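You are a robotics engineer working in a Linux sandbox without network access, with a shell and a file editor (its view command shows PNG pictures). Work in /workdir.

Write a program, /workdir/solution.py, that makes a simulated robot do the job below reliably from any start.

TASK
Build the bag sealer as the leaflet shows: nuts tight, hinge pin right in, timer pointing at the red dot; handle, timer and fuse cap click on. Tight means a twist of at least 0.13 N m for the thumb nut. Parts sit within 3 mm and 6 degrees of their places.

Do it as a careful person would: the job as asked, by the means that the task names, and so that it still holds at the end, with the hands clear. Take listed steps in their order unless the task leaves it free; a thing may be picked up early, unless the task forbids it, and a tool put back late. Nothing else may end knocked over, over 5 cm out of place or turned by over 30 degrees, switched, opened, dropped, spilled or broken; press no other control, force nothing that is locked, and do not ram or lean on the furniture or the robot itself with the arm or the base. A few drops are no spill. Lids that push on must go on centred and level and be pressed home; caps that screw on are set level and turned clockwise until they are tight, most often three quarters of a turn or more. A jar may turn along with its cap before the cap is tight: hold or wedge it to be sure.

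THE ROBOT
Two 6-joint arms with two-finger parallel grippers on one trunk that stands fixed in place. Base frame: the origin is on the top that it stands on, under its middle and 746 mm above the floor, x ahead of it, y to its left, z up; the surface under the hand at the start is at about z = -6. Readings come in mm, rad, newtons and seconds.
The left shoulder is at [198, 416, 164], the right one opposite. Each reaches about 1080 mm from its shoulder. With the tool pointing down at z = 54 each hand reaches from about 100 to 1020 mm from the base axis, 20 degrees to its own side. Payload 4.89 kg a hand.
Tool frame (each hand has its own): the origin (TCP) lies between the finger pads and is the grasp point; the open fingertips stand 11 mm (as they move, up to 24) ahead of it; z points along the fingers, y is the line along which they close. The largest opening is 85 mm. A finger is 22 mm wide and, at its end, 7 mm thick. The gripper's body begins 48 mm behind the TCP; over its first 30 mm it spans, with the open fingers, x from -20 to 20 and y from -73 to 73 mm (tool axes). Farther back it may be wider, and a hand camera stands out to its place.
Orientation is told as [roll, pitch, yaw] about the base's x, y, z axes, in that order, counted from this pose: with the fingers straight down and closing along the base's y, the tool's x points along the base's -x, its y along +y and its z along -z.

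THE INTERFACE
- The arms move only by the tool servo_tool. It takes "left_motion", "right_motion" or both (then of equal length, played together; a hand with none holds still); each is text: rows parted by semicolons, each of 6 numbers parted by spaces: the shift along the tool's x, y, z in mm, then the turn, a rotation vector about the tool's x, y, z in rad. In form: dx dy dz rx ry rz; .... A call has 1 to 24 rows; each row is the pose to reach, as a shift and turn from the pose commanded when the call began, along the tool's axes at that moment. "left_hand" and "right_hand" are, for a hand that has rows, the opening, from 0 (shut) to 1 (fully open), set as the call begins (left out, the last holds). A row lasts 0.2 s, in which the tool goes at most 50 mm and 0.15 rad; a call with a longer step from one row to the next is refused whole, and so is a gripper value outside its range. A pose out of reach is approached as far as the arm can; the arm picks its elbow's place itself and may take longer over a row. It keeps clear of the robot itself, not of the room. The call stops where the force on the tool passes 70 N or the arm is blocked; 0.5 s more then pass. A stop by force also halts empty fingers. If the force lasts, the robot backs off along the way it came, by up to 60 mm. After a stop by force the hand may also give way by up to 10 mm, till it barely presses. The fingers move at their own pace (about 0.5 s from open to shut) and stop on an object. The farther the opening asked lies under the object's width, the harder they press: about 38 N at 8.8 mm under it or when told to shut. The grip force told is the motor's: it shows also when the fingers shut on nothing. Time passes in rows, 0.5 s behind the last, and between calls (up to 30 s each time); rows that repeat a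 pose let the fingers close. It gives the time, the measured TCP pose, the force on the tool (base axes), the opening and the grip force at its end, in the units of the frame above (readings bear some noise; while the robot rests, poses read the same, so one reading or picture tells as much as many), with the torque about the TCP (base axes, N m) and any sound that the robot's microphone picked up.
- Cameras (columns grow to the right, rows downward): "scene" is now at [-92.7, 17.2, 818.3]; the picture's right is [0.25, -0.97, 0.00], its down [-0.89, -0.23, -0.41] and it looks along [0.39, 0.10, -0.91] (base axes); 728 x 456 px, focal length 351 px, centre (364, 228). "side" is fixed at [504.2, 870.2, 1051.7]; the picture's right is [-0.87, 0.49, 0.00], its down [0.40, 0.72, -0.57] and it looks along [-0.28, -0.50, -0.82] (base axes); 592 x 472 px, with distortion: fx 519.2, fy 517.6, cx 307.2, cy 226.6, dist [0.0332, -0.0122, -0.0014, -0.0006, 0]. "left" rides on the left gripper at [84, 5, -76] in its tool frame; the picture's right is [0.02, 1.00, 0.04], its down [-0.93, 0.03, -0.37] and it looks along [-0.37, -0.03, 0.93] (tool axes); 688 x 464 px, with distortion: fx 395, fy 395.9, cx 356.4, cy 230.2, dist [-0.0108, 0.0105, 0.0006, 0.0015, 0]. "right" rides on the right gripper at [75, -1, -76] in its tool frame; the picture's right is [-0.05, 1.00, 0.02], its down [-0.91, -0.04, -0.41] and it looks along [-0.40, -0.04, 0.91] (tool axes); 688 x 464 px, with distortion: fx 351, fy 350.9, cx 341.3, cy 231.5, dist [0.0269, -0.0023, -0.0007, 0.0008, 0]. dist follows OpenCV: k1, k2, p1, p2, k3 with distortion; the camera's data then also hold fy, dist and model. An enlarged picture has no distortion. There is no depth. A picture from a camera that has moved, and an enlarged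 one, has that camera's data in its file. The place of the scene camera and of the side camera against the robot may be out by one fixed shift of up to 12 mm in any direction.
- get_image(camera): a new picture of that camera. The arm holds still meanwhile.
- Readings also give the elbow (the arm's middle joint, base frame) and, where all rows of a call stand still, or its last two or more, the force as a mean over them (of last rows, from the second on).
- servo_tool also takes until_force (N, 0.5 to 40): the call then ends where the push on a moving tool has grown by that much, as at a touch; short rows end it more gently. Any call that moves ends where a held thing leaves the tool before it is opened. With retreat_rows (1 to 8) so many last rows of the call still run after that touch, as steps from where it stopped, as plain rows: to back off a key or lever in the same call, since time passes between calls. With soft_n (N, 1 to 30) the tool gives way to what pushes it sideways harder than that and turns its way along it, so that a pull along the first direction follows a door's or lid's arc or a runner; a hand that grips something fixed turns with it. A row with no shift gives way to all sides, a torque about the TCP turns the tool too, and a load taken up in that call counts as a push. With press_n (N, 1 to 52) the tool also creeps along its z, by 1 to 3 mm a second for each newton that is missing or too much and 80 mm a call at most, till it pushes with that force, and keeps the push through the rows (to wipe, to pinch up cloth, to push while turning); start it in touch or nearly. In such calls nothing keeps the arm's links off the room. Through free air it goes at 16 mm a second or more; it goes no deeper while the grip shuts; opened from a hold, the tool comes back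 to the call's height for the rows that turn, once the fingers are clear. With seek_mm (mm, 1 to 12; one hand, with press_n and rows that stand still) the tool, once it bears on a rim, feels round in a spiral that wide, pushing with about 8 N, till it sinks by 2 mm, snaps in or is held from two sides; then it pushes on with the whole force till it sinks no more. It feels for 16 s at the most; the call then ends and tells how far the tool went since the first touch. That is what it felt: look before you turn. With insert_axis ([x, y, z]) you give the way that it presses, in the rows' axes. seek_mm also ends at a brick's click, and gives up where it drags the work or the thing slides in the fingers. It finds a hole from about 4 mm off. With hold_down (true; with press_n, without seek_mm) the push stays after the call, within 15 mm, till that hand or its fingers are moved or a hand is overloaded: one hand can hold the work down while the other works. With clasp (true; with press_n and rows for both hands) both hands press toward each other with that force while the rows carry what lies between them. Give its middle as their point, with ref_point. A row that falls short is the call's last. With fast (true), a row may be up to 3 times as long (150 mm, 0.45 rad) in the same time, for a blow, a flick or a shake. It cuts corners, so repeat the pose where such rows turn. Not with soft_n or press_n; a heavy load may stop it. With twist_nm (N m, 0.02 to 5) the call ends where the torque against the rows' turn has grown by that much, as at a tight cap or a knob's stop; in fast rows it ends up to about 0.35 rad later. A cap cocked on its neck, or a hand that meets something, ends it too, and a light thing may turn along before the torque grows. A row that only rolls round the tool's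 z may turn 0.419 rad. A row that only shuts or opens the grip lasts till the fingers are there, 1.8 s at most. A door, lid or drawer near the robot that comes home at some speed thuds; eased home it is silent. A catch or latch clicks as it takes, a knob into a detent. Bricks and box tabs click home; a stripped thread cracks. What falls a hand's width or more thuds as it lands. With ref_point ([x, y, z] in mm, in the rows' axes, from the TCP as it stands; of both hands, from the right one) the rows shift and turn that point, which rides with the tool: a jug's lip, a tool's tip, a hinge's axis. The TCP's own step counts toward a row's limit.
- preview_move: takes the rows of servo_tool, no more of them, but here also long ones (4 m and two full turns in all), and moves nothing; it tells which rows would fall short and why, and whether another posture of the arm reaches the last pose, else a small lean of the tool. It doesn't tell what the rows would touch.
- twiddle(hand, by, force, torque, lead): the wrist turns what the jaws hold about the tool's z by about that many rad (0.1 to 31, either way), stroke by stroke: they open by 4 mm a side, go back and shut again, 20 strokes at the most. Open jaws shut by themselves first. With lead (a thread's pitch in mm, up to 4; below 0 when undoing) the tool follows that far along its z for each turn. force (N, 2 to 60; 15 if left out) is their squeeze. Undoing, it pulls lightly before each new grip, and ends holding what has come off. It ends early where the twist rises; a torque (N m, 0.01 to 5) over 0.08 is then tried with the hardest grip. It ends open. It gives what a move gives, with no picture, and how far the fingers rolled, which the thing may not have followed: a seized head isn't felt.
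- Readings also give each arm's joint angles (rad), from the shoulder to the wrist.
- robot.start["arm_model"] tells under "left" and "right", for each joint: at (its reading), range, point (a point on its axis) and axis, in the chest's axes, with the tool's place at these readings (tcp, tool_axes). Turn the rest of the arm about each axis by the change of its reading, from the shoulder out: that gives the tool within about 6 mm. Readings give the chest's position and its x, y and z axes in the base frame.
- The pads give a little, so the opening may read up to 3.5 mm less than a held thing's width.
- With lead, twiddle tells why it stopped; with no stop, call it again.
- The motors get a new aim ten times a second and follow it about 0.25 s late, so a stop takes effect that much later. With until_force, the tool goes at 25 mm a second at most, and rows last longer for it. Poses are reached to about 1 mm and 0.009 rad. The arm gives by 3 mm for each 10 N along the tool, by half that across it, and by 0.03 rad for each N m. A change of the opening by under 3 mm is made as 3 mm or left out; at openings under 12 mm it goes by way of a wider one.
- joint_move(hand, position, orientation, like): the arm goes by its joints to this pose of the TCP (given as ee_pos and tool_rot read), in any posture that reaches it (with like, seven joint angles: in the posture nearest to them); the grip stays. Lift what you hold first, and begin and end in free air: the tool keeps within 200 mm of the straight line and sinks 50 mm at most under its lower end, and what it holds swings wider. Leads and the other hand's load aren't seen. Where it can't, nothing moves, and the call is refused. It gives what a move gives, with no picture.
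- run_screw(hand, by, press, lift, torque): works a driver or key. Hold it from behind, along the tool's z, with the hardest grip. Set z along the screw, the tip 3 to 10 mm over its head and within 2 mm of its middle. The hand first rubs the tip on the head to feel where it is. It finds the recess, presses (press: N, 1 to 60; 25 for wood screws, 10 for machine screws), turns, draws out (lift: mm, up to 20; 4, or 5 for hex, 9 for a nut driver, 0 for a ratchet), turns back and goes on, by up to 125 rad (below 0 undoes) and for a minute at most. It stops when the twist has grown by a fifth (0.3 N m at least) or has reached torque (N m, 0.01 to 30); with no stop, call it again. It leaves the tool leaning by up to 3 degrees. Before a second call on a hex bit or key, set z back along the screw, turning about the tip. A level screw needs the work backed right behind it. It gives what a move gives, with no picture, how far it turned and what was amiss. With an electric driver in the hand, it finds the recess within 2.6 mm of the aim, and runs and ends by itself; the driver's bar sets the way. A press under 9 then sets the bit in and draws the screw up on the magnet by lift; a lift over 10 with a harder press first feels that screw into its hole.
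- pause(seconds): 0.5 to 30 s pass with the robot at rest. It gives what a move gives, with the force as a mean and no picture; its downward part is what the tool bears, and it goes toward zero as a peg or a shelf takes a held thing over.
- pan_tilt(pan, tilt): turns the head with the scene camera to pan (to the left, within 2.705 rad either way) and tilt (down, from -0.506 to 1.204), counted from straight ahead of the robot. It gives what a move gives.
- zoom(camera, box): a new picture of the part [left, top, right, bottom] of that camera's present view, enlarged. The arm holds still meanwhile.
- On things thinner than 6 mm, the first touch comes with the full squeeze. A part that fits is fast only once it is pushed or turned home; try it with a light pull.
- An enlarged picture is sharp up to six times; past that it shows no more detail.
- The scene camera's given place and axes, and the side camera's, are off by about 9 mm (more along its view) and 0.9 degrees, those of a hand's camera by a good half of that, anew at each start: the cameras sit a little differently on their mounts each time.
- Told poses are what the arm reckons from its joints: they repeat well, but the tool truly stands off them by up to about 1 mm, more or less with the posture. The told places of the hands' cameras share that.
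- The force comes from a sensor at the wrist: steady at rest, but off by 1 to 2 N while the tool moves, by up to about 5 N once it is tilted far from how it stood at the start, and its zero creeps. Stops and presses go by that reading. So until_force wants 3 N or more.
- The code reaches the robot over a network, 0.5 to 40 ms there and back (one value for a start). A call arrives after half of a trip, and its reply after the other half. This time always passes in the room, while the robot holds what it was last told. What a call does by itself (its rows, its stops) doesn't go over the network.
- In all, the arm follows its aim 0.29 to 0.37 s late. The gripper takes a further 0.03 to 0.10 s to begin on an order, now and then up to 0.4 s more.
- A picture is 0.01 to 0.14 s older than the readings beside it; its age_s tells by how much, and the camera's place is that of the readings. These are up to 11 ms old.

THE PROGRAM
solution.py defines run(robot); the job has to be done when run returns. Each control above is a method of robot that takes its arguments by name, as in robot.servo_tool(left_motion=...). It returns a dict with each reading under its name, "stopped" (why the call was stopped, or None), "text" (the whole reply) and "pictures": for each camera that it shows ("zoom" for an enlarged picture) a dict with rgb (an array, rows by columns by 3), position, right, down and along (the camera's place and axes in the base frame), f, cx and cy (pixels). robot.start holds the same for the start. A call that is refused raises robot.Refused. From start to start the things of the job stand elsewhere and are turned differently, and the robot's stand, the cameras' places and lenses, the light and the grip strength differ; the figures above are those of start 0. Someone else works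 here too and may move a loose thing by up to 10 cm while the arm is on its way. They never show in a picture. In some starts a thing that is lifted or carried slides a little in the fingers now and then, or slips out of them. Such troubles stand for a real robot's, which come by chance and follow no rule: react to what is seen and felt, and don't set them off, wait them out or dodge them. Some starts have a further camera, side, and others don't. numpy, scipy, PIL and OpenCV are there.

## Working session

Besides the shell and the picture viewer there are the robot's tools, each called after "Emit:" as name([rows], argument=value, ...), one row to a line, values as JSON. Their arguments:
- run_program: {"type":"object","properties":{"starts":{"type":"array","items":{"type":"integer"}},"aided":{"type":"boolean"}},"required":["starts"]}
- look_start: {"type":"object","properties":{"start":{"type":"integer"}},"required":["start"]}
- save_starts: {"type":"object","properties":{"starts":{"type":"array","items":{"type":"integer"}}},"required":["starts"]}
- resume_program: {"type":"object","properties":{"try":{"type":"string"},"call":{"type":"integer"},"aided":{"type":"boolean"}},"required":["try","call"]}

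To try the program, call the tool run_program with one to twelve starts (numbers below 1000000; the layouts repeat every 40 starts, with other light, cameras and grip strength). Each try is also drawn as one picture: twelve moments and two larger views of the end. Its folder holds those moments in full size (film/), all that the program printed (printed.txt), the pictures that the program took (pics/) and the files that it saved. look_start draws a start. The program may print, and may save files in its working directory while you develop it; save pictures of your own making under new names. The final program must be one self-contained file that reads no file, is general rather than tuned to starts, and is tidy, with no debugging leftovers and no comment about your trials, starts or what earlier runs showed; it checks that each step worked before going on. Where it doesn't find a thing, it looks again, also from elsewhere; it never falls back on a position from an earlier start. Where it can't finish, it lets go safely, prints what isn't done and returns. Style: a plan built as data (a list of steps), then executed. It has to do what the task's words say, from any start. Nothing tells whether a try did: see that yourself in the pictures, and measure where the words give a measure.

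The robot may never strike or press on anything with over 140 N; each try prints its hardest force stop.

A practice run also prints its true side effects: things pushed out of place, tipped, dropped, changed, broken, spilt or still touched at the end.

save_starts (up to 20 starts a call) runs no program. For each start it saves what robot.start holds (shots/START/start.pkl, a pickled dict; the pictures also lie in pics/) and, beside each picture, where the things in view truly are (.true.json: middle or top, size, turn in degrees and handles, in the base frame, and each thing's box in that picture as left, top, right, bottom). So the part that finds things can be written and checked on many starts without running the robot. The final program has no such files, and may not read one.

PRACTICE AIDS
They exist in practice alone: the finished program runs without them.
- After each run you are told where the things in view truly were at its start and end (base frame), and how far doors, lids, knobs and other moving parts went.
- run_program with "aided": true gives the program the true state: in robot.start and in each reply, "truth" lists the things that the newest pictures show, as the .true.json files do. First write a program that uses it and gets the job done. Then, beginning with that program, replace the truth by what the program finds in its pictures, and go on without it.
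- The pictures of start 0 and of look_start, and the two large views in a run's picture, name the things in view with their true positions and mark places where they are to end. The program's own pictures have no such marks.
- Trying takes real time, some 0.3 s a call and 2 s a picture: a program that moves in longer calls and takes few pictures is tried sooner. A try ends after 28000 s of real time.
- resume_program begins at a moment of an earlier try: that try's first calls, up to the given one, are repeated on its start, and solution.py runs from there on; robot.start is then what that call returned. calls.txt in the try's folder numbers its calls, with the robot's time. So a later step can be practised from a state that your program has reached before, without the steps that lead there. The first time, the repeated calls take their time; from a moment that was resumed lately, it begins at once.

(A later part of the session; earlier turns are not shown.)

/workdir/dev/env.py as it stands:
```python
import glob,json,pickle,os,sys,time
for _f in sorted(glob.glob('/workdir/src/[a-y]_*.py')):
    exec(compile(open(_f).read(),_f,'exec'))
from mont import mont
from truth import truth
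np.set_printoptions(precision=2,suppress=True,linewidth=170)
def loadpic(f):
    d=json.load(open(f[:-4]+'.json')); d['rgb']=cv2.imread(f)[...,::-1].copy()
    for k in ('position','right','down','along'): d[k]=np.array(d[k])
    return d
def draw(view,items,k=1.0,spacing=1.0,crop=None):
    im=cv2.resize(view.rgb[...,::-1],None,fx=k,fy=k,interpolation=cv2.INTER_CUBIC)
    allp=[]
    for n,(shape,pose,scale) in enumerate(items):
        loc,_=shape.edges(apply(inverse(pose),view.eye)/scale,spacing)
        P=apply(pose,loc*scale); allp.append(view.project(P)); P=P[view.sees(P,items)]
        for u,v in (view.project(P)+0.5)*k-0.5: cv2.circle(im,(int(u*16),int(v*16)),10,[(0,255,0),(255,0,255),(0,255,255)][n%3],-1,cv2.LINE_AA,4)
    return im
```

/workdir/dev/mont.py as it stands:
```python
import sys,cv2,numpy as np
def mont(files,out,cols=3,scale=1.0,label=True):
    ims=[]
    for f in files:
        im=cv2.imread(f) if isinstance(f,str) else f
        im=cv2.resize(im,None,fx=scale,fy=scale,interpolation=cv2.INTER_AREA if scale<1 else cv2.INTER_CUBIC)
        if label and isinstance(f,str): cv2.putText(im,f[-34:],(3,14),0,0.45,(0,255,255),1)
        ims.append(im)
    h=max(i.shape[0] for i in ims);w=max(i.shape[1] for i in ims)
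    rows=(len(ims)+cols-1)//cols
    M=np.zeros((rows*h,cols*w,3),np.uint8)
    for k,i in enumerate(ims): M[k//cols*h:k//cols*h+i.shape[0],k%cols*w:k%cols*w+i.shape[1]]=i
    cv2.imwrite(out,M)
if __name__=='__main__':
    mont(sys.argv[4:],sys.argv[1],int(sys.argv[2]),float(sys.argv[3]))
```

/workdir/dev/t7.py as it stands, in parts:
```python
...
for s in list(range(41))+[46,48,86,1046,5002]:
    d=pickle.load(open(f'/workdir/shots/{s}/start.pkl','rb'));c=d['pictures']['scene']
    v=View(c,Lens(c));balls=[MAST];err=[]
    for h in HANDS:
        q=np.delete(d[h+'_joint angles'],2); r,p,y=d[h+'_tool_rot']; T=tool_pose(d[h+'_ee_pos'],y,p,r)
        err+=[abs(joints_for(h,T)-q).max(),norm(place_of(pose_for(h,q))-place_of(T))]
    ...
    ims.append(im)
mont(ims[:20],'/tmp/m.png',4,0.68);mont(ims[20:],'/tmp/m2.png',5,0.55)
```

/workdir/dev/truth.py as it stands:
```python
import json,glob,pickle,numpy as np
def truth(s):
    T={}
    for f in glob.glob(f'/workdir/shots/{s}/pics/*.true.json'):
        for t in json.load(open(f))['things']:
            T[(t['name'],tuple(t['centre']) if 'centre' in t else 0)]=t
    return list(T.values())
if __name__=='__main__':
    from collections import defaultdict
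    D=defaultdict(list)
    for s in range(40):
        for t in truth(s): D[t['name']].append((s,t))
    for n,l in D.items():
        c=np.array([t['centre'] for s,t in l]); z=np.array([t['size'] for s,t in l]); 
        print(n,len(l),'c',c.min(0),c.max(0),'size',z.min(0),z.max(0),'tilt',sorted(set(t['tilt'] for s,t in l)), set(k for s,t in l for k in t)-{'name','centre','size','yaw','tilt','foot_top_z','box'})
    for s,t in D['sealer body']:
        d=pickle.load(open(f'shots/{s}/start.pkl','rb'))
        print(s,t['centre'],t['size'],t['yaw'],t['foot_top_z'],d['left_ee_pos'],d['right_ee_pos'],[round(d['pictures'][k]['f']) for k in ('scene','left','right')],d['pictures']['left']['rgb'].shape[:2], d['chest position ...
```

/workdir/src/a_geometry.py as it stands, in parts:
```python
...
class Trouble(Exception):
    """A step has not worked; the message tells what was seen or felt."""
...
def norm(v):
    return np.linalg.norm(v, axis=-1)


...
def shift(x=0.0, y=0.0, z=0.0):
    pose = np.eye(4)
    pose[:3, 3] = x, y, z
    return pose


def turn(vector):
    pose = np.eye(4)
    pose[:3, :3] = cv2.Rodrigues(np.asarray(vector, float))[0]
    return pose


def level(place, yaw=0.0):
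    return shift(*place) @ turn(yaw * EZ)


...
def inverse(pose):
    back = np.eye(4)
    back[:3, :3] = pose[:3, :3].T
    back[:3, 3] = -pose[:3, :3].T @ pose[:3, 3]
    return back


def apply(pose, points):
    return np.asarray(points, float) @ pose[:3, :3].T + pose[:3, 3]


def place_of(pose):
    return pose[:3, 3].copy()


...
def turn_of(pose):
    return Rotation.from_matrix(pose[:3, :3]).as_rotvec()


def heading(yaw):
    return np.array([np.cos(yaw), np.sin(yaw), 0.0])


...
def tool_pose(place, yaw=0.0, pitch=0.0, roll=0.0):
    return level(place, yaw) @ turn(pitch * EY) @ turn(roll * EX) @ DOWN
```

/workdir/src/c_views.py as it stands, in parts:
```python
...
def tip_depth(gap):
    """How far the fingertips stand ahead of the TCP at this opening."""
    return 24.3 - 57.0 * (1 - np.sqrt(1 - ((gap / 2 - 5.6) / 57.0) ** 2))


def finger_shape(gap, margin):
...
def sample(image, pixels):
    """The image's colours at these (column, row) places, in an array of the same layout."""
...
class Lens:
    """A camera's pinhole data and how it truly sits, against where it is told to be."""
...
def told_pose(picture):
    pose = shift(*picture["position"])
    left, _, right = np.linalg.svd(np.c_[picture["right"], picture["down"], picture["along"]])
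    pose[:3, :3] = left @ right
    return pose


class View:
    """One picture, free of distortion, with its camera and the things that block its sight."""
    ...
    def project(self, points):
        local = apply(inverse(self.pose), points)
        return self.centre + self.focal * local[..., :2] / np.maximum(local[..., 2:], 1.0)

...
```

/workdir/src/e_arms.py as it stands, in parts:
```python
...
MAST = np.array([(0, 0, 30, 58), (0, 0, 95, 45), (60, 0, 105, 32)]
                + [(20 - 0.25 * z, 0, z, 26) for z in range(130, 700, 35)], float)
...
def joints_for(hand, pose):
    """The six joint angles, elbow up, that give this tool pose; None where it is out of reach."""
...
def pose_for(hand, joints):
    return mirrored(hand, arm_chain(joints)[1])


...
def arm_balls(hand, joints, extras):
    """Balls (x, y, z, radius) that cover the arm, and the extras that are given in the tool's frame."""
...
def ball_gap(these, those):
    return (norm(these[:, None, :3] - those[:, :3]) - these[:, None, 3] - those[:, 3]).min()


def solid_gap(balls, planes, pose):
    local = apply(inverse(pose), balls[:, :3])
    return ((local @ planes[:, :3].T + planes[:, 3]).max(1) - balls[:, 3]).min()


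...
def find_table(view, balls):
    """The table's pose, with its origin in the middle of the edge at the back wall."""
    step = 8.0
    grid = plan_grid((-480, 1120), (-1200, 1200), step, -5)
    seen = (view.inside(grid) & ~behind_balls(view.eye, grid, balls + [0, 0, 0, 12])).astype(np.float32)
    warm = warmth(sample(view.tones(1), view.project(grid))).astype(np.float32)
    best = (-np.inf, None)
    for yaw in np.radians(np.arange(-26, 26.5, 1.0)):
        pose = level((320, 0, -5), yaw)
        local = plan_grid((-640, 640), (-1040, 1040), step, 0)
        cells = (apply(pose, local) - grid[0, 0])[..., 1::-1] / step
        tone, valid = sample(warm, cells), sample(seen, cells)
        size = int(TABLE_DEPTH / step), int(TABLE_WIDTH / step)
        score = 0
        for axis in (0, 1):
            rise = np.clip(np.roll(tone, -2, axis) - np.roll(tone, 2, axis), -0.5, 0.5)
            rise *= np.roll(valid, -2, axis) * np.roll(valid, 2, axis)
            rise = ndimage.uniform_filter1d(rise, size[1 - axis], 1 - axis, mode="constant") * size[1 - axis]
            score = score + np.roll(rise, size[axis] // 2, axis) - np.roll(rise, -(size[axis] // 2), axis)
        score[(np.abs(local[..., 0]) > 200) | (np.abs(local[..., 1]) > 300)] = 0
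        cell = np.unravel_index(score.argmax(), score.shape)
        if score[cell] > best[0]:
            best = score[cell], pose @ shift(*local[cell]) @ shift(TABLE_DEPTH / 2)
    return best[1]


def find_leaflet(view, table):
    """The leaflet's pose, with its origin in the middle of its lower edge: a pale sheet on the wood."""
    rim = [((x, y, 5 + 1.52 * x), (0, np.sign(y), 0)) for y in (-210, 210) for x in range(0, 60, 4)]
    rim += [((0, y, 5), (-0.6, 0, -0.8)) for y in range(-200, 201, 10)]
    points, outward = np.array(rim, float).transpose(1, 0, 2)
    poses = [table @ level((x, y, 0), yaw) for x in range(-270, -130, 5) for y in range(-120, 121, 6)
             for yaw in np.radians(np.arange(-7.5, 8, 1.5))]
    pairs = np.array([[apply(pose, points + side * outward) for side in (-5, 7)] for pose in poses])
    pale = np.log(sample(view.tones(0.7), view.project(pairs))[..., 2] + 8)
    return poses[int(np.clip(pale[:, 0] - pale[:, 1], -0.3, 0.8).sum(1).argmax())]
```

View /tmp/m2.png

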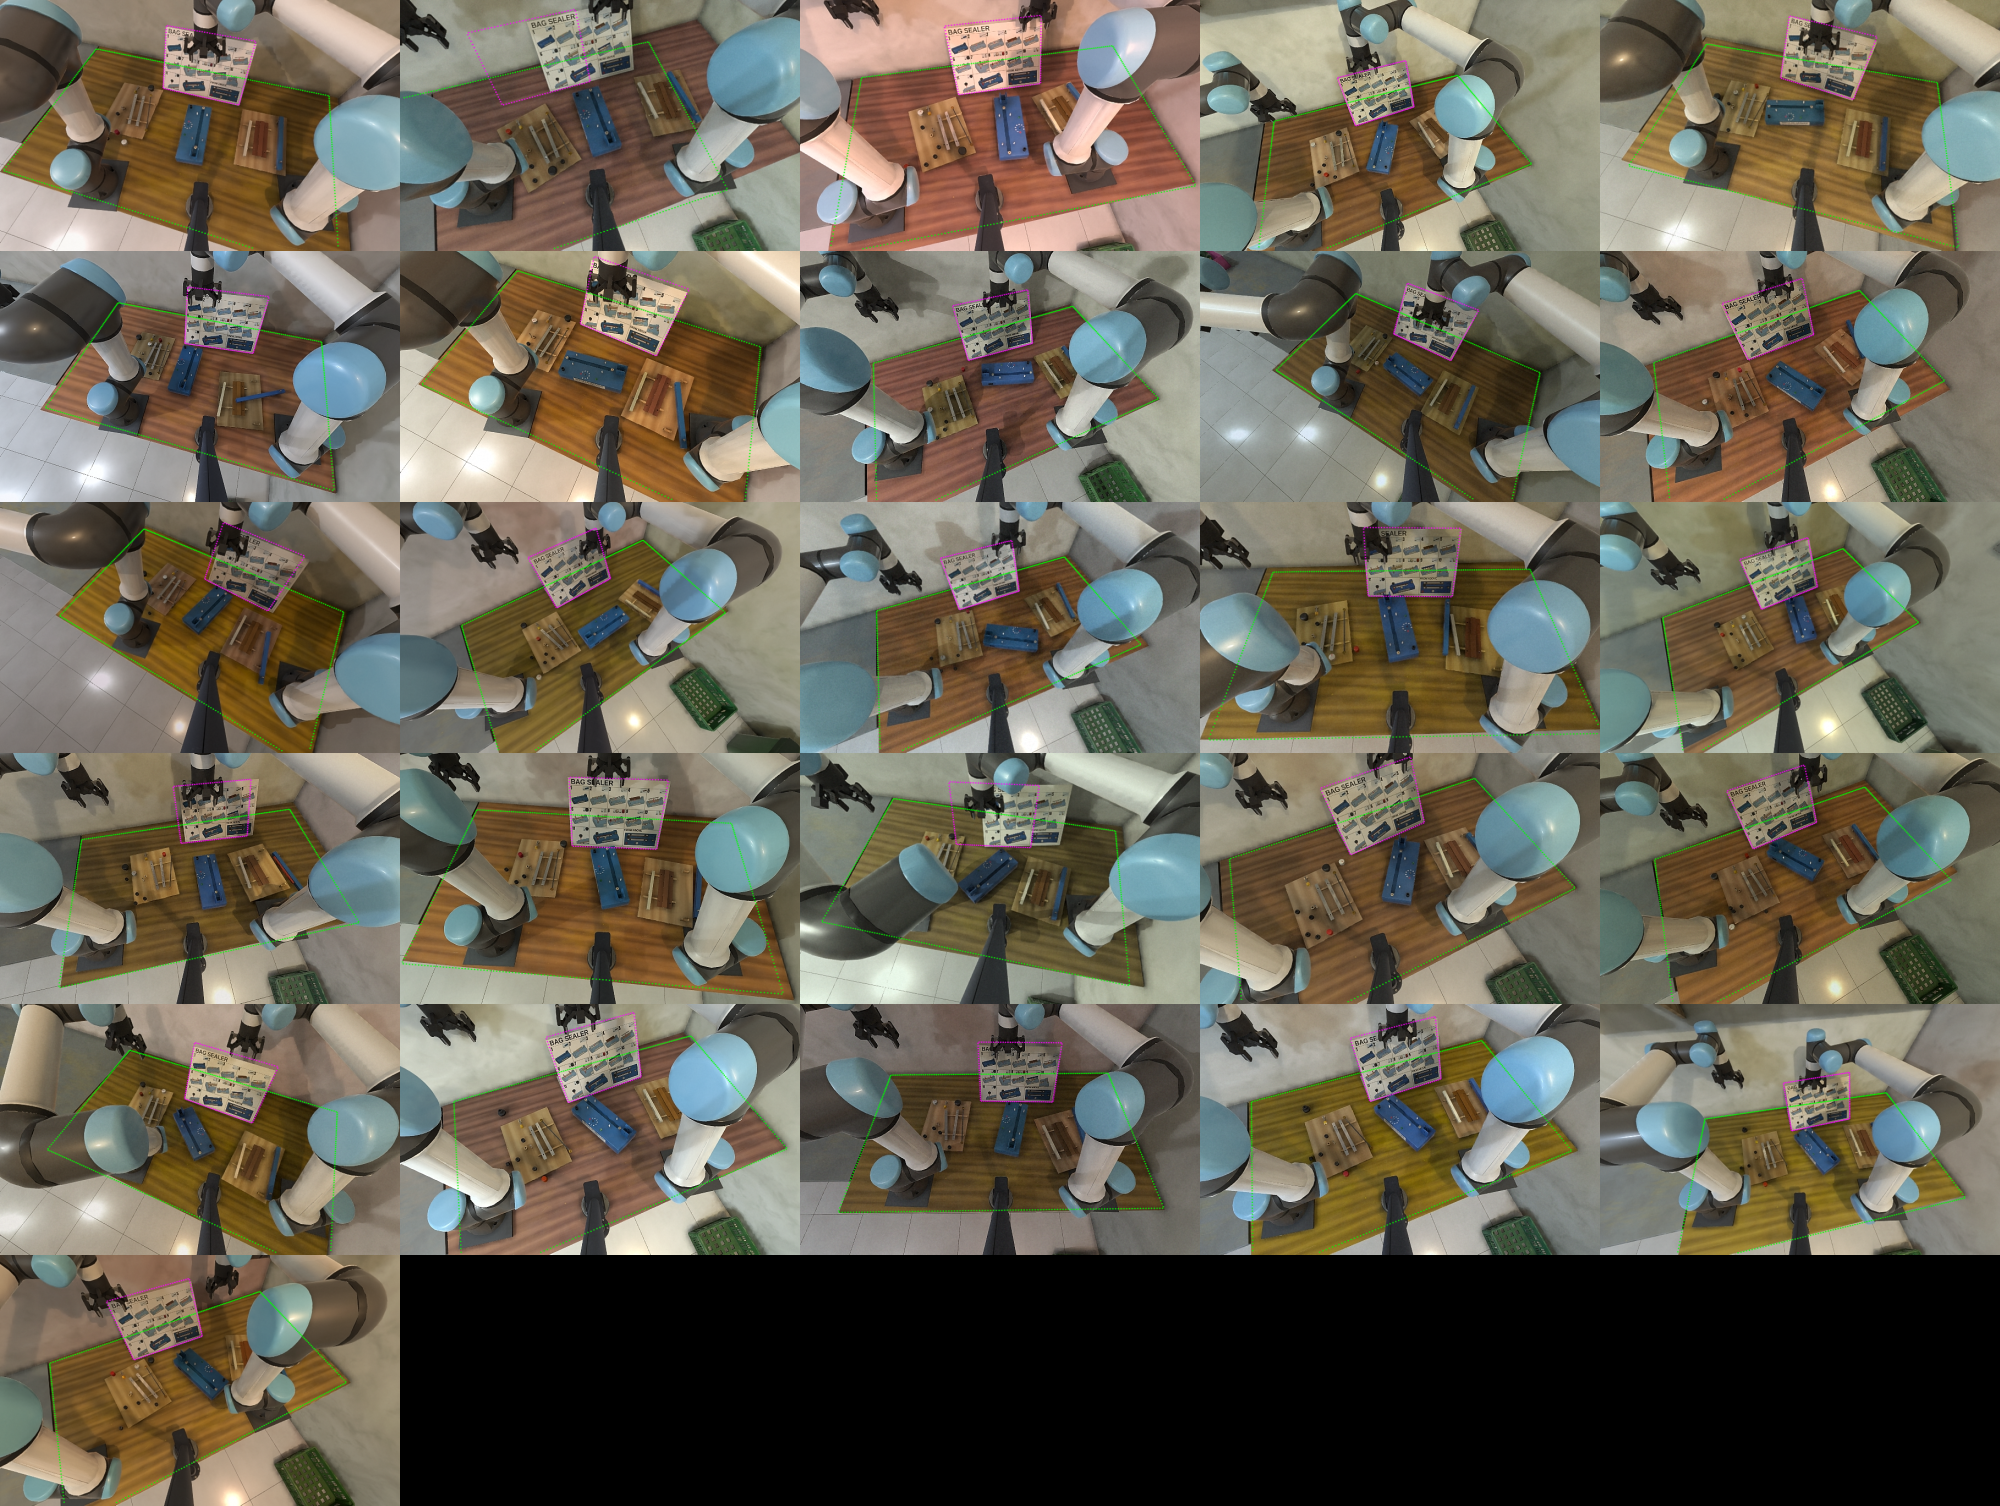

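```bash
cd /workdir/src; python3 - <<'E'
s=open('e_arms.py').read()
s=s.replace("""    best = (-np.inf, None)
    for yaw in np.radians(np.arange(-26""","""    middle = (np.abs(grid[..., 0] - 300) < 300) & (np.abs(grid[..., 1]) < 500)
    around = (np.abs(grid[..., 0] - 330) > 560) | (np.abs(grid[..., 1]) > 900)
    divide = np.mean([np.median(warm[(seen > 0) & where]) for where in (middle, around)])
    best = (-np.inf, None)
    for yaw in np.radians(np.arange(-26""")
s=s.replace("""        score = 0
""","""        wood = np.clip(tone - divide, -0.15, 0.15) * valid
        score = 0.25 * np.prod(size) * ndimage.uniform_filter(wood, size, mode="constant")
""")
s=s.replace("for y in range(-120, 121, 6)","for y in range(-200, 201, 8)")
open('e_arms.py','w').write(s)
E
cd ../dev; python3 t7.py | cut -c1-62 | paste - -; cat > t8.py <<'E'
from env import *
ims=[]
EXT=np.array([(0,40,-50,35),(0,-40,-50,35),(0,45,0,14),(0,-45,0,14),(86,0,-90,28)],float)
for s in list(range(40)):
    d=pickle.load(open(f'/workdir/shots/{s}/start.pkl','rb'));c=d['pictures']['scene']
    v=View(c,Lens(c));balls=[MAST]
    for h in HANDS: balls.append(arm_balls(h,np.delete(d[h+'_joint angles'],2),EXT))
    T=find_table(v,np.vstack(balls));L=find_leaflet(v,T)
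    a,b=np.meshgrid(np.arange(320,-15,-1.),np.arange(225,-225,-1.),indexing='ij')
    P=apply(L,np.stack([a*.55,b,5+a*.835],-1))
    im=sample(v.rgb,v.project(P))[...,::-1].copy();im=cv2.convertScaleAbs(im,alpha=230/np.percentile(im,90));cv2.putText(im,str(s),(400,25),0,0.8,(0,0,255),2);ims.append(im)
mont(ims,'/tmp/m.png',6,0.73)
E
python3 t8.py
```

```text
0 [724.3   97.96] -9 [-240.  -80.] [-453.01  -11.97] [-548.54 	1 [777.34  48.63] -7 [-190.   -8.] [-372.48    3.  ] [-549.86 
2 [ 765.   -129.71] 5 [-195.   56.] [-440.12  -28.04] [-551.22	3 [746.68 -68.04] -8 [-190.   32.] [-382.47   22.03] [-551.21 
4 [689.09 -88.17] 5 [-180.   24.] [-466.03   43.95] [-532.81 -	5 [731.1  81.7] -2 [-210. -112.] [-441.27  -60.14] [-536.52 -3
6 [752.55 -20.59] 9 [-210. -112.] [-417.71  -19.31] [-568.58 -	7 [659.21  57.79] 11 [-180. -112.] [-441.94  -13.71] [-509.72 
8 [750.9   39.06] 2 [-185. -144.] [-400.83  -77.12] [-538.44 -	9 [ 714.17 -173.86] -2 [-195.   80.] [-458.65   62.89] [-636.9
10 [706.12   5.58] 14 [-205.   80.] [-395.6    21.78] [-538.16	11 [783.33  31.77] -7 [-200.   40.] [-345.63   14.21] [-551.1 
12 [744.95  48.24] 14 [-220.  -64.] [-435.8   -69.88] [-561.96	13 [719.8  -14.98] -1 [-185.  -40.] [-437.77   -5.66] [-515.45
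14 [ 738.45 -136.72] 1 [-220. -112.] [-407.76  -14.17] [-546.8	15 [756.05 -21.19] 11 [-220. -104.] [-447.28  -52.43] [-583.65
16 [ 695.57 -113.16] -5 [-185.  -40.] [-378.75   54.36] [-537.	17 [748.33 108.34] 9 [-190.  -24.] [-471.24  -39.1 ] [-543.67 
18 [741.97 -13.4 ] 8 [-195.   40.] [-421.07   64.63] [-498.   	19 [815.09  27.87] -7 [-190.   24.] [-397.26  -55.7 ] [-591.09
20 [720.39  59.37] -10 [-190.  -32.] [-402.99  -83.62] [-523.5	21 [701.58 -25.22] 12 [-185.    8.] [-390.18   86.22] [-550.13
22 [ 717.71 -134.96] -1 [-195.   -8.] [-434.48  -16.62] [-538.	23 [739.1  -81.42] 2 [-210.  -24.] [-422.53   52.2 ] [-494.47 
24 [750.06  50.71] -5 [-195.  -40.] [-396.59   11.77] [-557.4 	25 [743.76  51.99] -6 [-220.  -80.] [-421.16   58.31] [-535.56
26 [711.95 -15.27] -14 [-235.  -32.] [-450.15   15.84] [-541.5	27 [754.13 -31.14] 13 [-205.  -40.] [-387.23   -0.77] [-580.34
28 [701.58  25.22] -12 [-200.    8.] [-423.09   -8.36] [-546.7	29 [727.74  12.03] 13 [-220.   -8.] [-488.07   27.47] [-511.73
30 [689.96  58.48] -11 [-195. -136.] [-381.66  -27.82] [-551.5	31 [710.96 -57.53] 13 [-195.  -48.] [-459.68   -4.17] [-517.73
32 [740.35 -24.24] 11 [-195.    0.] [-485.05   -9.38] [-529.82	33 [752. -24.] 0 [-195.  -40.] [-387.   36.] [-531. -293.] [-2
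34 [ 762.67 -137.46] 4 [-250.  -80.] [-440.5   -53.95] [-532.7	35 [740.04 -66.11] 3 [-170. -152.] [-444.57  -17.65] [-493.53 
36 [737.14  25.46] -2 [-210.  -72.] [-400.35  -58.46] [-539.72	37 [697.24  29.35] -9 [-215. -168.] [-456.56  -40.27] [-579.25
38 [ 731.73 -116.56] 5 [-205.  -48.] [-412.96  -30.57] [-539.2	39 [734.55 -26.39] 12 [-160.  -24.] [-365.37   -8.84] [-559.93
40 [684.16  61.92] -8 [-250.  -48.] [-418.41   37.21] [-508.98	46 [730.95 -88.81] 9 [-205.  -48.] [-385.71   44.69] [-536.58 
48 [767.45  23.63] 2 [-225.  -96.] [-416.83  -61.12] [-554.44 	86 [739.25 -38.89] 9 [-210. -104.] [-401.71   -3.31] [-552.58 
1046 [715.26 -20.97] 11 [-215.  -96.] [-381.46  -11.46] [-521.	5002 [ 754.69 -138.01] 4 [-190.   56.] [-428.69  -28.15] [-532
```

View /tmp/m.png

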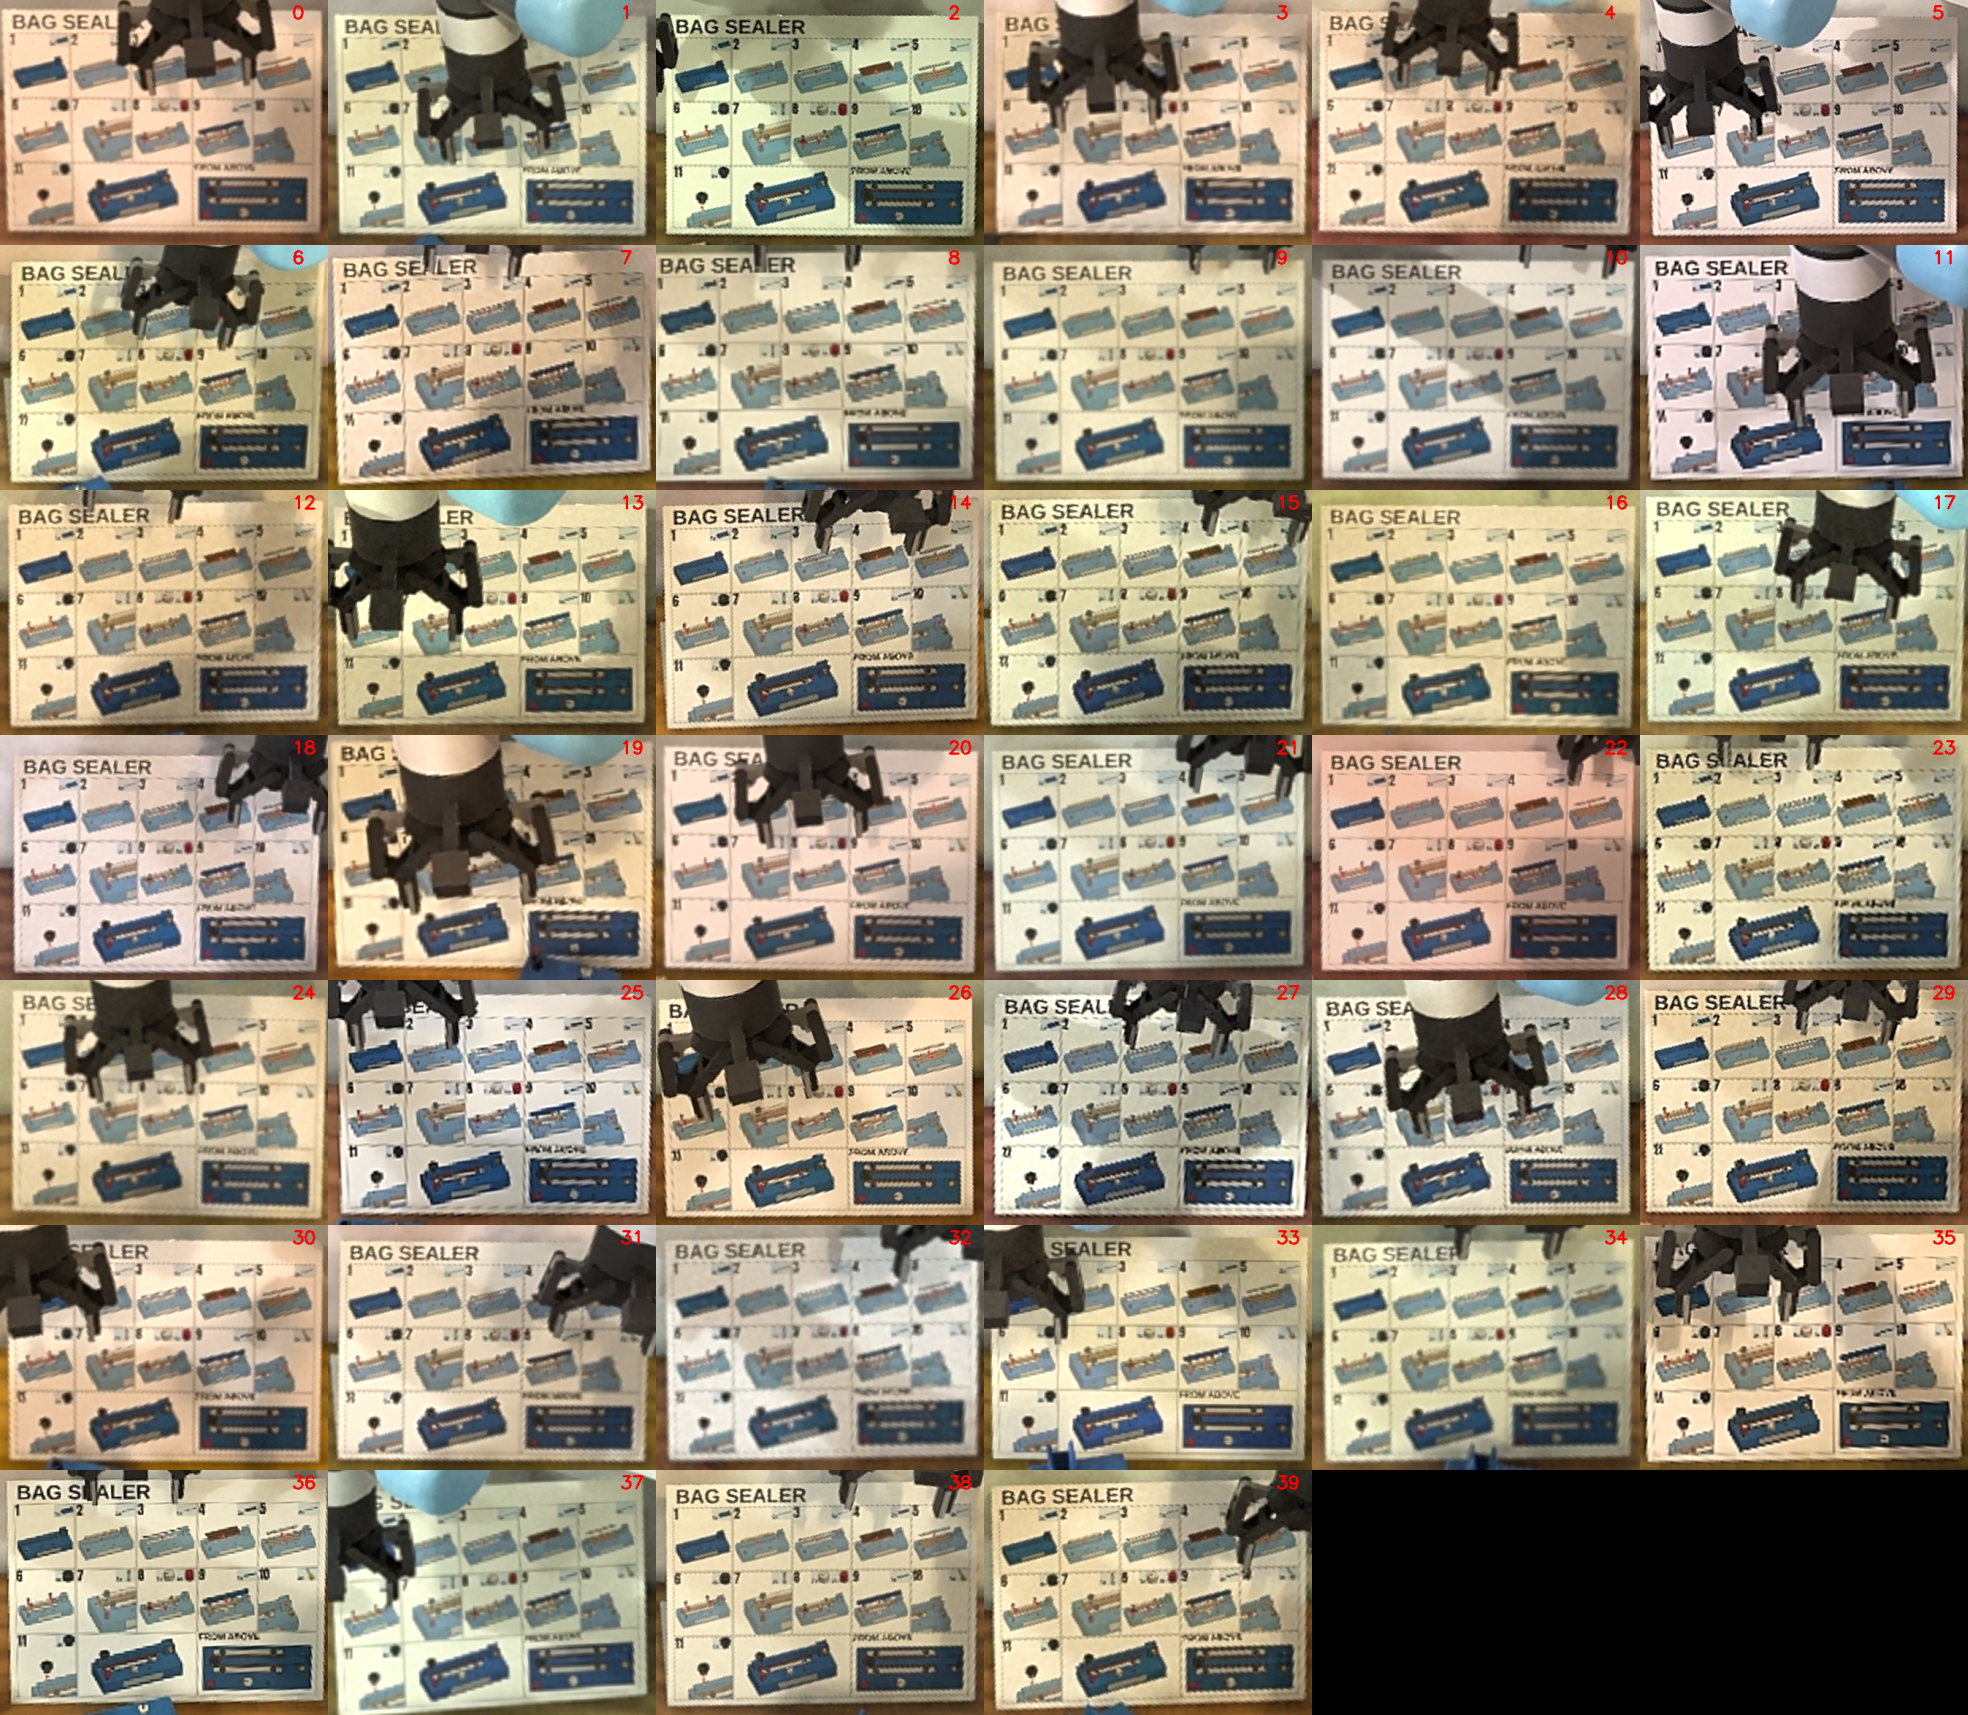

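```bash
cd /workdir/src; cat > f_rig.py <<'E'
# ---------------------------------------------------------------- moving and looking

FULL_GAP = 85.0
ROW_SHIFT, ROW_TURN, ROWS_PER_CALL = 44.0, 0.14, 24
PARKING = [np.array([swing, lift, bend, lift + bend, PI / 2, 0.0])
           for swing in (-2.3, -1.8, -1.4, -1.0, -0.7, -0.45, -0.2, 0.05, 0.3, 0.6)
           for lift, bend in ((0.0, 1.75), (-0.3, 1.95), (-0.25, 1.6), (0.25, 1.5))]


def between(start, goal, share):
    step = inverse(start) @ goal
    return start @ shift(*share * place_of(step)) @ turn(share * turn_of(step))


def straight(start, goal, stride=ROW_SHIFT, swing=ROW_TURN):
    step = inverse(start) @ goal
    count = int(max(norm(place_of(step)) / stride, norm(turn_of(step)) / swing)) + 1
    return [between(start, goal, (i + 1) / count) for i in range(count)]


def raised(pose, height):
    return shift(z=height) @ pose


class Rig:
    """The robot: its readings, its cameras, and moves that keep clear of the room."""

    def __init__(self, robot):
        self.robot, self.now = robot, robot.start
        pictures = robot.start["pictures"]
        self.lenses = {name: Lens(pictures[name]) for name in ("scene", *HANDS)}
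        self.mounts = {hand: inverse(self.pose(hand)) @ told_pose(pictures[hand]) for hand in HANDS}
        self.loads = {hand: np.zeros((0, 4)) for hand in HANDS}
        self.clutter = np.array([[0.0, 0.0, 0.0, 1.0]])
        self.scene = View(pictures["scene"], self.lenses["scene"])
        self.table = find_table(self.scene, self.own_balls())
        self.leaflet = find_leaflet(self.scene, self.table)

    # readings

    def call(self, control, **arguments):
        reply = getattr(self.robot, control)(**arguments)
        if "left_ee_pos" in reply:
            self.now = reply
        return reply

    def pose(self, hand):
        roll, pitch, yaw = self.now[hand + "_tool_rot"]
        return tool_pose(self.now[hand + "_ee_pos"], yaw, pitch, roll)

    def joints(self, hand):
        return np.delete(self.now[hand + "_joint angles"], 2)

    def gap(self, hand):
        return self.now[hand + "_finger_gap"]

    def force(self, hand):
        return np.array(self.now[hand + "_contact_force"])

    def torque(self, hand):
        return np.array(self.now[hand + "_ft_torque"])

    # pictures

    def mount(self, hand):
        return self.mounts[hand] @ self.lenses[hand].error

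    def aimed(self, hand, point, distance, yaw, pitch=0.0):
        """The tool pose from which the hand's camera looks straight at the point."""
        pose = tool_pose((0, 0, 0), yaw, pitch)
        return shift(*point - apply(pose @ self.mount(hand), (0, 0, distance))) @ pose

    def pixels(self, hand, pose, points):
        lens = self.lenses[hand]
        local = apply(inverse(pose @ self.mount(hand)), points)
        return lens.centre + lens.focal * local[:, :2] / np.maximum(local[:, 2:], 1.0)

    def look(self, hand, points=None, border=6.0):
        """A picture by the hand's camera, enlarged to the given points and a border round them."""
        lens = self.lenses[hand]
        blinds = [(finger_shape(self.gap(hand), 0.8), self.pose(hand), 1.0)]
        if points is None:
            return View(self.call("get_image", camera=hand)["pictures"][hand], lens, blinds)
        points = (np.reshape(points, (-1, 1, 3)) + border * np.vstack([np.eye(3), -np.eye(3)])).reshape(-1, 3)
        pixels = np.clip(self.pixels(hand, self.pose(hand), points), 0, lens.size)
        half = lens.size * np.clip((np.ptp(pixels, axis=0) / lens.size).max(), 1 / 6, 1) / 2
        middle = np.clip((pixels.min(0) + pixels.max(0)) / 2, half, lens.size - half)
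        box = [int(round(v)) for v in (*(middle - half), *(middle + half))]
        return View(self.call("zoom", camera=hand, box=box)["pictures"]["zoom"], lens, blinds)

    # clearance

    def balls(self, hand, joints=None, load=None):
        eye = place_of(self.mounts[hand])
        extras = [(0, side * y, z, r) for side in (-1, 1) for y, z, r in ((18, 6, 18), (30, -22, 24), (46, -60, 28))]
        extras += [(*eye + (7, 0, -16), 28), (55, 0, -118, 22)]
        extras = np.vstack([extras, self.loads[hand] if load is None else load])
        return arm_balls(hand, self.joints(hand) if joints is None else joints, extras)

    def own_balls(self):
        return np.vstack([MAST] + [self.balls(hand) for hand in HANDS])

    def room_gap(self, balls):
        """How clear one arm is of the walls, the leaflet, the mast and itself."""
        moving = balls[sum(LINK_BALLS[:2]) + 2:]
        local = apply(inverse(self.table), moving[:, :3])
        walls = np.minimum(-local[:, 0], local[:, 1] + TABLE_WIDTH / 2) - moving[:, 3]
        return min(walls.min() - 15, solid_gap(moving, LEAFLET_STAND.solids[0], self.leaflet),
                   ball_gap(moving, MAST), ball_gap(balls[HAND_BALLS:], balls[:TRUNK_BALLS]))

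    def ease(self, hand, poses, load=None):
        """The least clearance of the arm in these poses, wherever the other arm may be put."""
        foot = np.array([[*ARM_FOOT[:2] * (1, 1 if hand == "left" else -1), z, 72] for z in (20, 100, 180)])
        least, last = 80.0, None
        for pose in poses:
            joints = joints_for(hand, pose)
            if joints is None or (last is not None and abs(joints[5] - last[5]) > PI):
                return -100.0
            balls, last = self.balls(hand, joints, load), joints
            least = min(least, self.room_gap(balls), ball_gap(balls, foot))
        return least

    def route(self, hand, goal, avoid=None):
        """The clearest of a few ways to the goal: its clearance, its poses and the balls that it sweeps."""
        start, best = self.pose(hand), (-np.inf, None, None)
        for height, detour in itertools.product((0, 130, 180, 240, 330), (0.0, 0.3, -0.3)):
            ends = [raised(pose, max(0.0, self.table[2, 3] + height - pose[2, 3])) for pose in (start, goal)]
            first, last = (joints_for(hand, pose) for pose in ends)
            if last is None or (first is None and height > 0):
                continue
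            first = self.joints(hand) if first is None else first
            fold = detour * np.array([0, -1, 1, 0, 0, 0])
            count = int(max(np.abs(last - first).max() / 0.13, 8 * abs(detour))) + 1
            knots = [ends[0]] + [pose_for(hand, first + (last - first) * share + fold * np.sin(PI * share))
                                 for share in np.arange(1, count) / count] + [ends[1], goal]
            poses = [pose for a, b in zip([start] + knots, knots) if not np.allclose(a, b) for pose in straight(a, b)]
            joints = [joints_for(hand, pose) for pose in poses or [goal]]
            if any(q is None for q in joints[2:]):
                continue
            swept = [self.balls(hand, q) for q in joints if q is not None]
            low = [ball_gap(balls, self.clutter) for balls in [self.balls(hand)] + swept]
            gaps = [self.room_gap(balls) for balls in [self.balls(hand)] + swept]
            crossing = [gap for gap, pose in zip(low[1:], poses)
                        if min(norm((place_of(pose) - place_of(end))[:2]) for end in ends) > 3]
            clear = min(min(gaps) - min(20, gaps[0] - 3, gaps[-1] - 3), min(crossing, default=99) - 12)
            if avoid is not None:
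                clear = min(clear, ball_gap(np.vstack(swept), avoid) - min(20, ball_gap(self.balls(hand), avoid) - 3))
            if clear > best[0]:
                best = clear, poses or [goal], np.vstack(swept)
            if clear >= 0:
                break
        return best

    def make_way(self, hand, needed):
        """Put this arm where it is clear of the balls that the other one needs."""
        present = ball_gap(self.balls(hand), needed)
        if present > 30:
            return
        options = []
        for joints in PARKING:
            joints = np.r_[joints[:5], np.clip(self.joints(hand)[5], -2.8, 2.8)]
            balls = self.balls(hand, joints)
            if self.room_gap(balls) > 20 and ball_gap(balls, needed) > present + 3:
                effort = 15 * np.abs(joints - self.joints(hand)).max()
                options.append((min(ball_gap(balls, needed), 110) - effort, pose_for(hand, joints)))
        for _, pose in sorted(options, key=lambda option: -option[0])[:6]:
            clear, poses, _ = self.route(hand, pose, self.balls(OTHER[hand]))
            if clear >= 0:
                self.follow(hand, poses)
                return

    # moves

    def send(self, hand, poses, gap=None, **options):
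        """One call that leads the tool through these poses."""
        back = inverse(self.pose(hand))
        rows = [np.r_[place_of(back @ pose), turn_of(back @ pose)] for pose in poses]
        options[hand + "_motion"] = "; ".join(" ".join(f"{v:.5f}" for v in row) for row in rows)
        if gap is not None:
            options[hand + "_hand"] = float(np.clip(gap / FULL_GAP, 0, 1))
        return self.call("servo_tool", **options)

    def follow(self, hand, poses, gap=None, settle=0):
        """Lead the tool through free air along these poses."""
        poses = list(poses) + [poses[-1]] * settle
        while poses:
            rows = (straight(self.pose(hand), poses[0], 49, 0.148) + poses[1:])
            reply = self.send(hand, rows[:ROWS_PER_CALL], gap)
            if reply["stopped"]:
                raise Trouble(f"the {hand} arm was stopped on its way: {reply['stopped']}")
            if norm(place_of(rows[:ROWS_PER_CALL][-1]) - place_of(self.pose(hand))) > 8:
                raise Trouble(f"the {hand} arm fell short of its way")
            poses = rows[ROWS_PER_CALL:]

    def travel(self, hand, goal, gap=None, then=(), settle=1):
        """Go to the goal by a clear way, with the other arm out of it and of the poses that are to follow."""
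        clear, poses, swept = self.route(hand, goal)
        if clear < -12:
            raise Trouble(f"the {hand} arm has no clear way")
        later = [self.balls(hand, q) for q in (joints_for(hand, pose) for pose in then) if q is not None]
        self.make_way(OTHER[hand], np.vstack([swept, *later]))
        self.follow(hand, poses, gap, settle)

    def move(self, hand, goal, gap=None, stride=ROW_SHIFT, settle=0):
        self.follow(hand, straight(self.pose(hand), goal, stride), gap, settle)

    def grip(self, hand, gap, rows=2):
        self.send(hand, [self.pose(hand)] * rows, gap)
        return self.gap(hand)
E
cd ../dev; cat > dbg.py <<'E'

# ---- DEV ONLY
import pickle as _pickle, time as _time
_META=[]; _RIG=[None]; TAG=['']; _N=[0]
np.set_printoptions(precision=2,suppress=True,linewidth=170)
_call0=Rig.call
def _call(self,control,**a):
    _RIG[0]=self; r=_call0(self,control,**a); _N[0]+=1
    if r.get('truth'): self.truth=r['truth']
    if control in('get_image','zoom'):
        h=a['camera']
        _META.append(dict(tag=TAG[0],cam=h,call=_N[0],now={k:v for k,v in self.now.items() if k not in('pictures','text','arm_model','truth')},truth=r.get('truth'),error=self.lenses[h].error.copy() if h in self.lenses else None))
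    else:
        hs=[h for h in HANDS if h+'_motion' in a or a.get('hand')==h]
        extra=[l for l in r['text'].split('\n') if not l.startswith(('left_','right_','time_s','chest','head','stops so far')) and 'joints allow' not in l]
        print(f"   #{_N[0]} t={r.get('time_s')} {control}",{k:(round(v,3) if isinstance(v,float) else v) for k,v in a.items() if 'motion' not in k},*[f"{h[0]} n={a.get(h+'_motion','').count(';')+1} p={r[h+'_ee_pos']} r={r[h+'_tool_rot']} F={r[h+'_contact_force']} T={r[h+'_ft_torque']} gap={r[h+'_finger_gap']}/{r[h+'_grip_force']}" for h in hs],' | '.join(extra))
    return r
Rig.call=_call
def _dump(**k):
    _pickle.dump(dict(meta=_META,**k),open('meta.pkl','wb'))
E
cat > mk.sh <<'E'
#!/bin/bash
# usage: mk.sh tailfile   (dev build)
cd /workdir; (for f in src/[a-y]_*.py; do cat $f; echo; echo; done; cat dev/dbg.py; for f in "$@"; do cat dev/$f; done) > solution.py; python3 -m py_compile solution.py
E
chmod +x mk.sh; cat > x_gather.py <<'E'
def run(robot):
    rig=Rig(robot)
    T={}
    for t in robot.start['truth']: T.setdefault(t['name'],[]).append(t)
    def visit(hands,X,specs,zooms,tag):
        for dist,yaw,pitch in specs:
            ok=[(rig.ease(h,[rig.aimed(h,X,dist,yaw+d,pitch)])-20*abs(d),h,yaw+d) for h in hands for d in (0,.3,-.3,.6,-.6)]
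            e,h,y=max(ok)
            if e<15: print('skip',tag,e); continue
            try: rig.travel(h,rig.aimed(h,X,dist,y,pitch),settle=2)
            except Trouble as ex: print(ex); continue
            TAG[0]=tag+':full'; rig.look(h)
            for n,P,b in zooms:
                px=rig.pixels(h,rig.pose(h),np.reshape(P,(-1,3))).mean(0)
                if (px>0).all() and (px<[688,464]).all(): TAG[0]=n; rig.look(h,P,b)
    try:
        B=T['sealer body'][0]; s=B['size'][0]/300; a=np.radians(B['yaw']); P=level([*B['centre'][:2],B['foot_top_z'][0]],a)
        rig.clutter=np.array([[*apply(P,(x,y,60)),45] for x in range(-120,121,40) for y in(-25,25)])
        for h in HANDS:
            rig.travel(h,tool_pose([450,300 if h=='left' else -300,200],0),settle=2)
            for g in (85,60,40,20,8,0,85):
                rig.grip(h,g,4); TAG[0]='finger'
                rig.look(h)
                for sd in (-1,1): rig.look(h,np.array([apply(rig.pose(h),(0,sd*(g/2+3),tip_depth(g)-12))]),16)
        Z=[('body',apply(P,np.array(p)*s),b) for p,b in (((-115,5,65),50),((-10,-25,60),45),((70,20,65),40),((125,20,85),35))]
        for h in HANDS:
            visit([h],apply(P,(60,0,60)),[(230,a+PI/2,0),(220,a,-.35),(230,a-PI/2,-.5)],Z,'body')
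            visit([h],apply(P,(-60,0,60)),[(330,a-PI/2,0.35),(200,a+PI,0)],Z,'body')
        def ends(n,b):
            out=[]
            for t in T[n]:
                d=heading(np.radians(t['yaw']))*(t['size'][0]/2-b*.55)
                out+=[(n,t['centre']+d,b),(n,t['centre']-d,b),(n,np.array(t['centre']),b)]
            return out
        Z=ends('heating strip',20)+ends('clamp strip',28)[:3]+[(n,np.array(T[n][0]['centre']),24) for n in ('ceramic fuse','hinge pin','thumb nut','fuse cap','timer knob','arm handle') if n in T]
        X=np.array(T['clamp strip'][0]['centre'])+[20,30,0]
        visit(HANDS,X,[(300,-PI/2,0.3),(300,-PI/2,-.6),(300,PI/2,-.6),(340,-0.3,-.3)],Z,'small')
        for n in ('hinge pin','fuse cap','arm handle','timer knob'):
            X=np.array(T[n][0]['centre']); visit(HANDS,X,[(230,-PI/2,-.55),(230,0,-.5),(230,PI/2,-.55),(230,PI,-.4)],[(n,X,24)],'one')
        Z=ends('insulating bar',22)+ends('non-stick cover',40)+ends('pressure arm',35)
        X=np.array(T['non-stick cover'][0]['centre'])
        visit(HANDS,X,[(330,PI/2,0.3),(300,-PI/2,-.65),(300,PI/2,-.5),(330,0,-.4),(330,PI,-.4)],Z,'long')
    finally: _dump(truth=robot.start['truth'])
E
./mk.sh x_gather.py
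```

```text
(no output)
```

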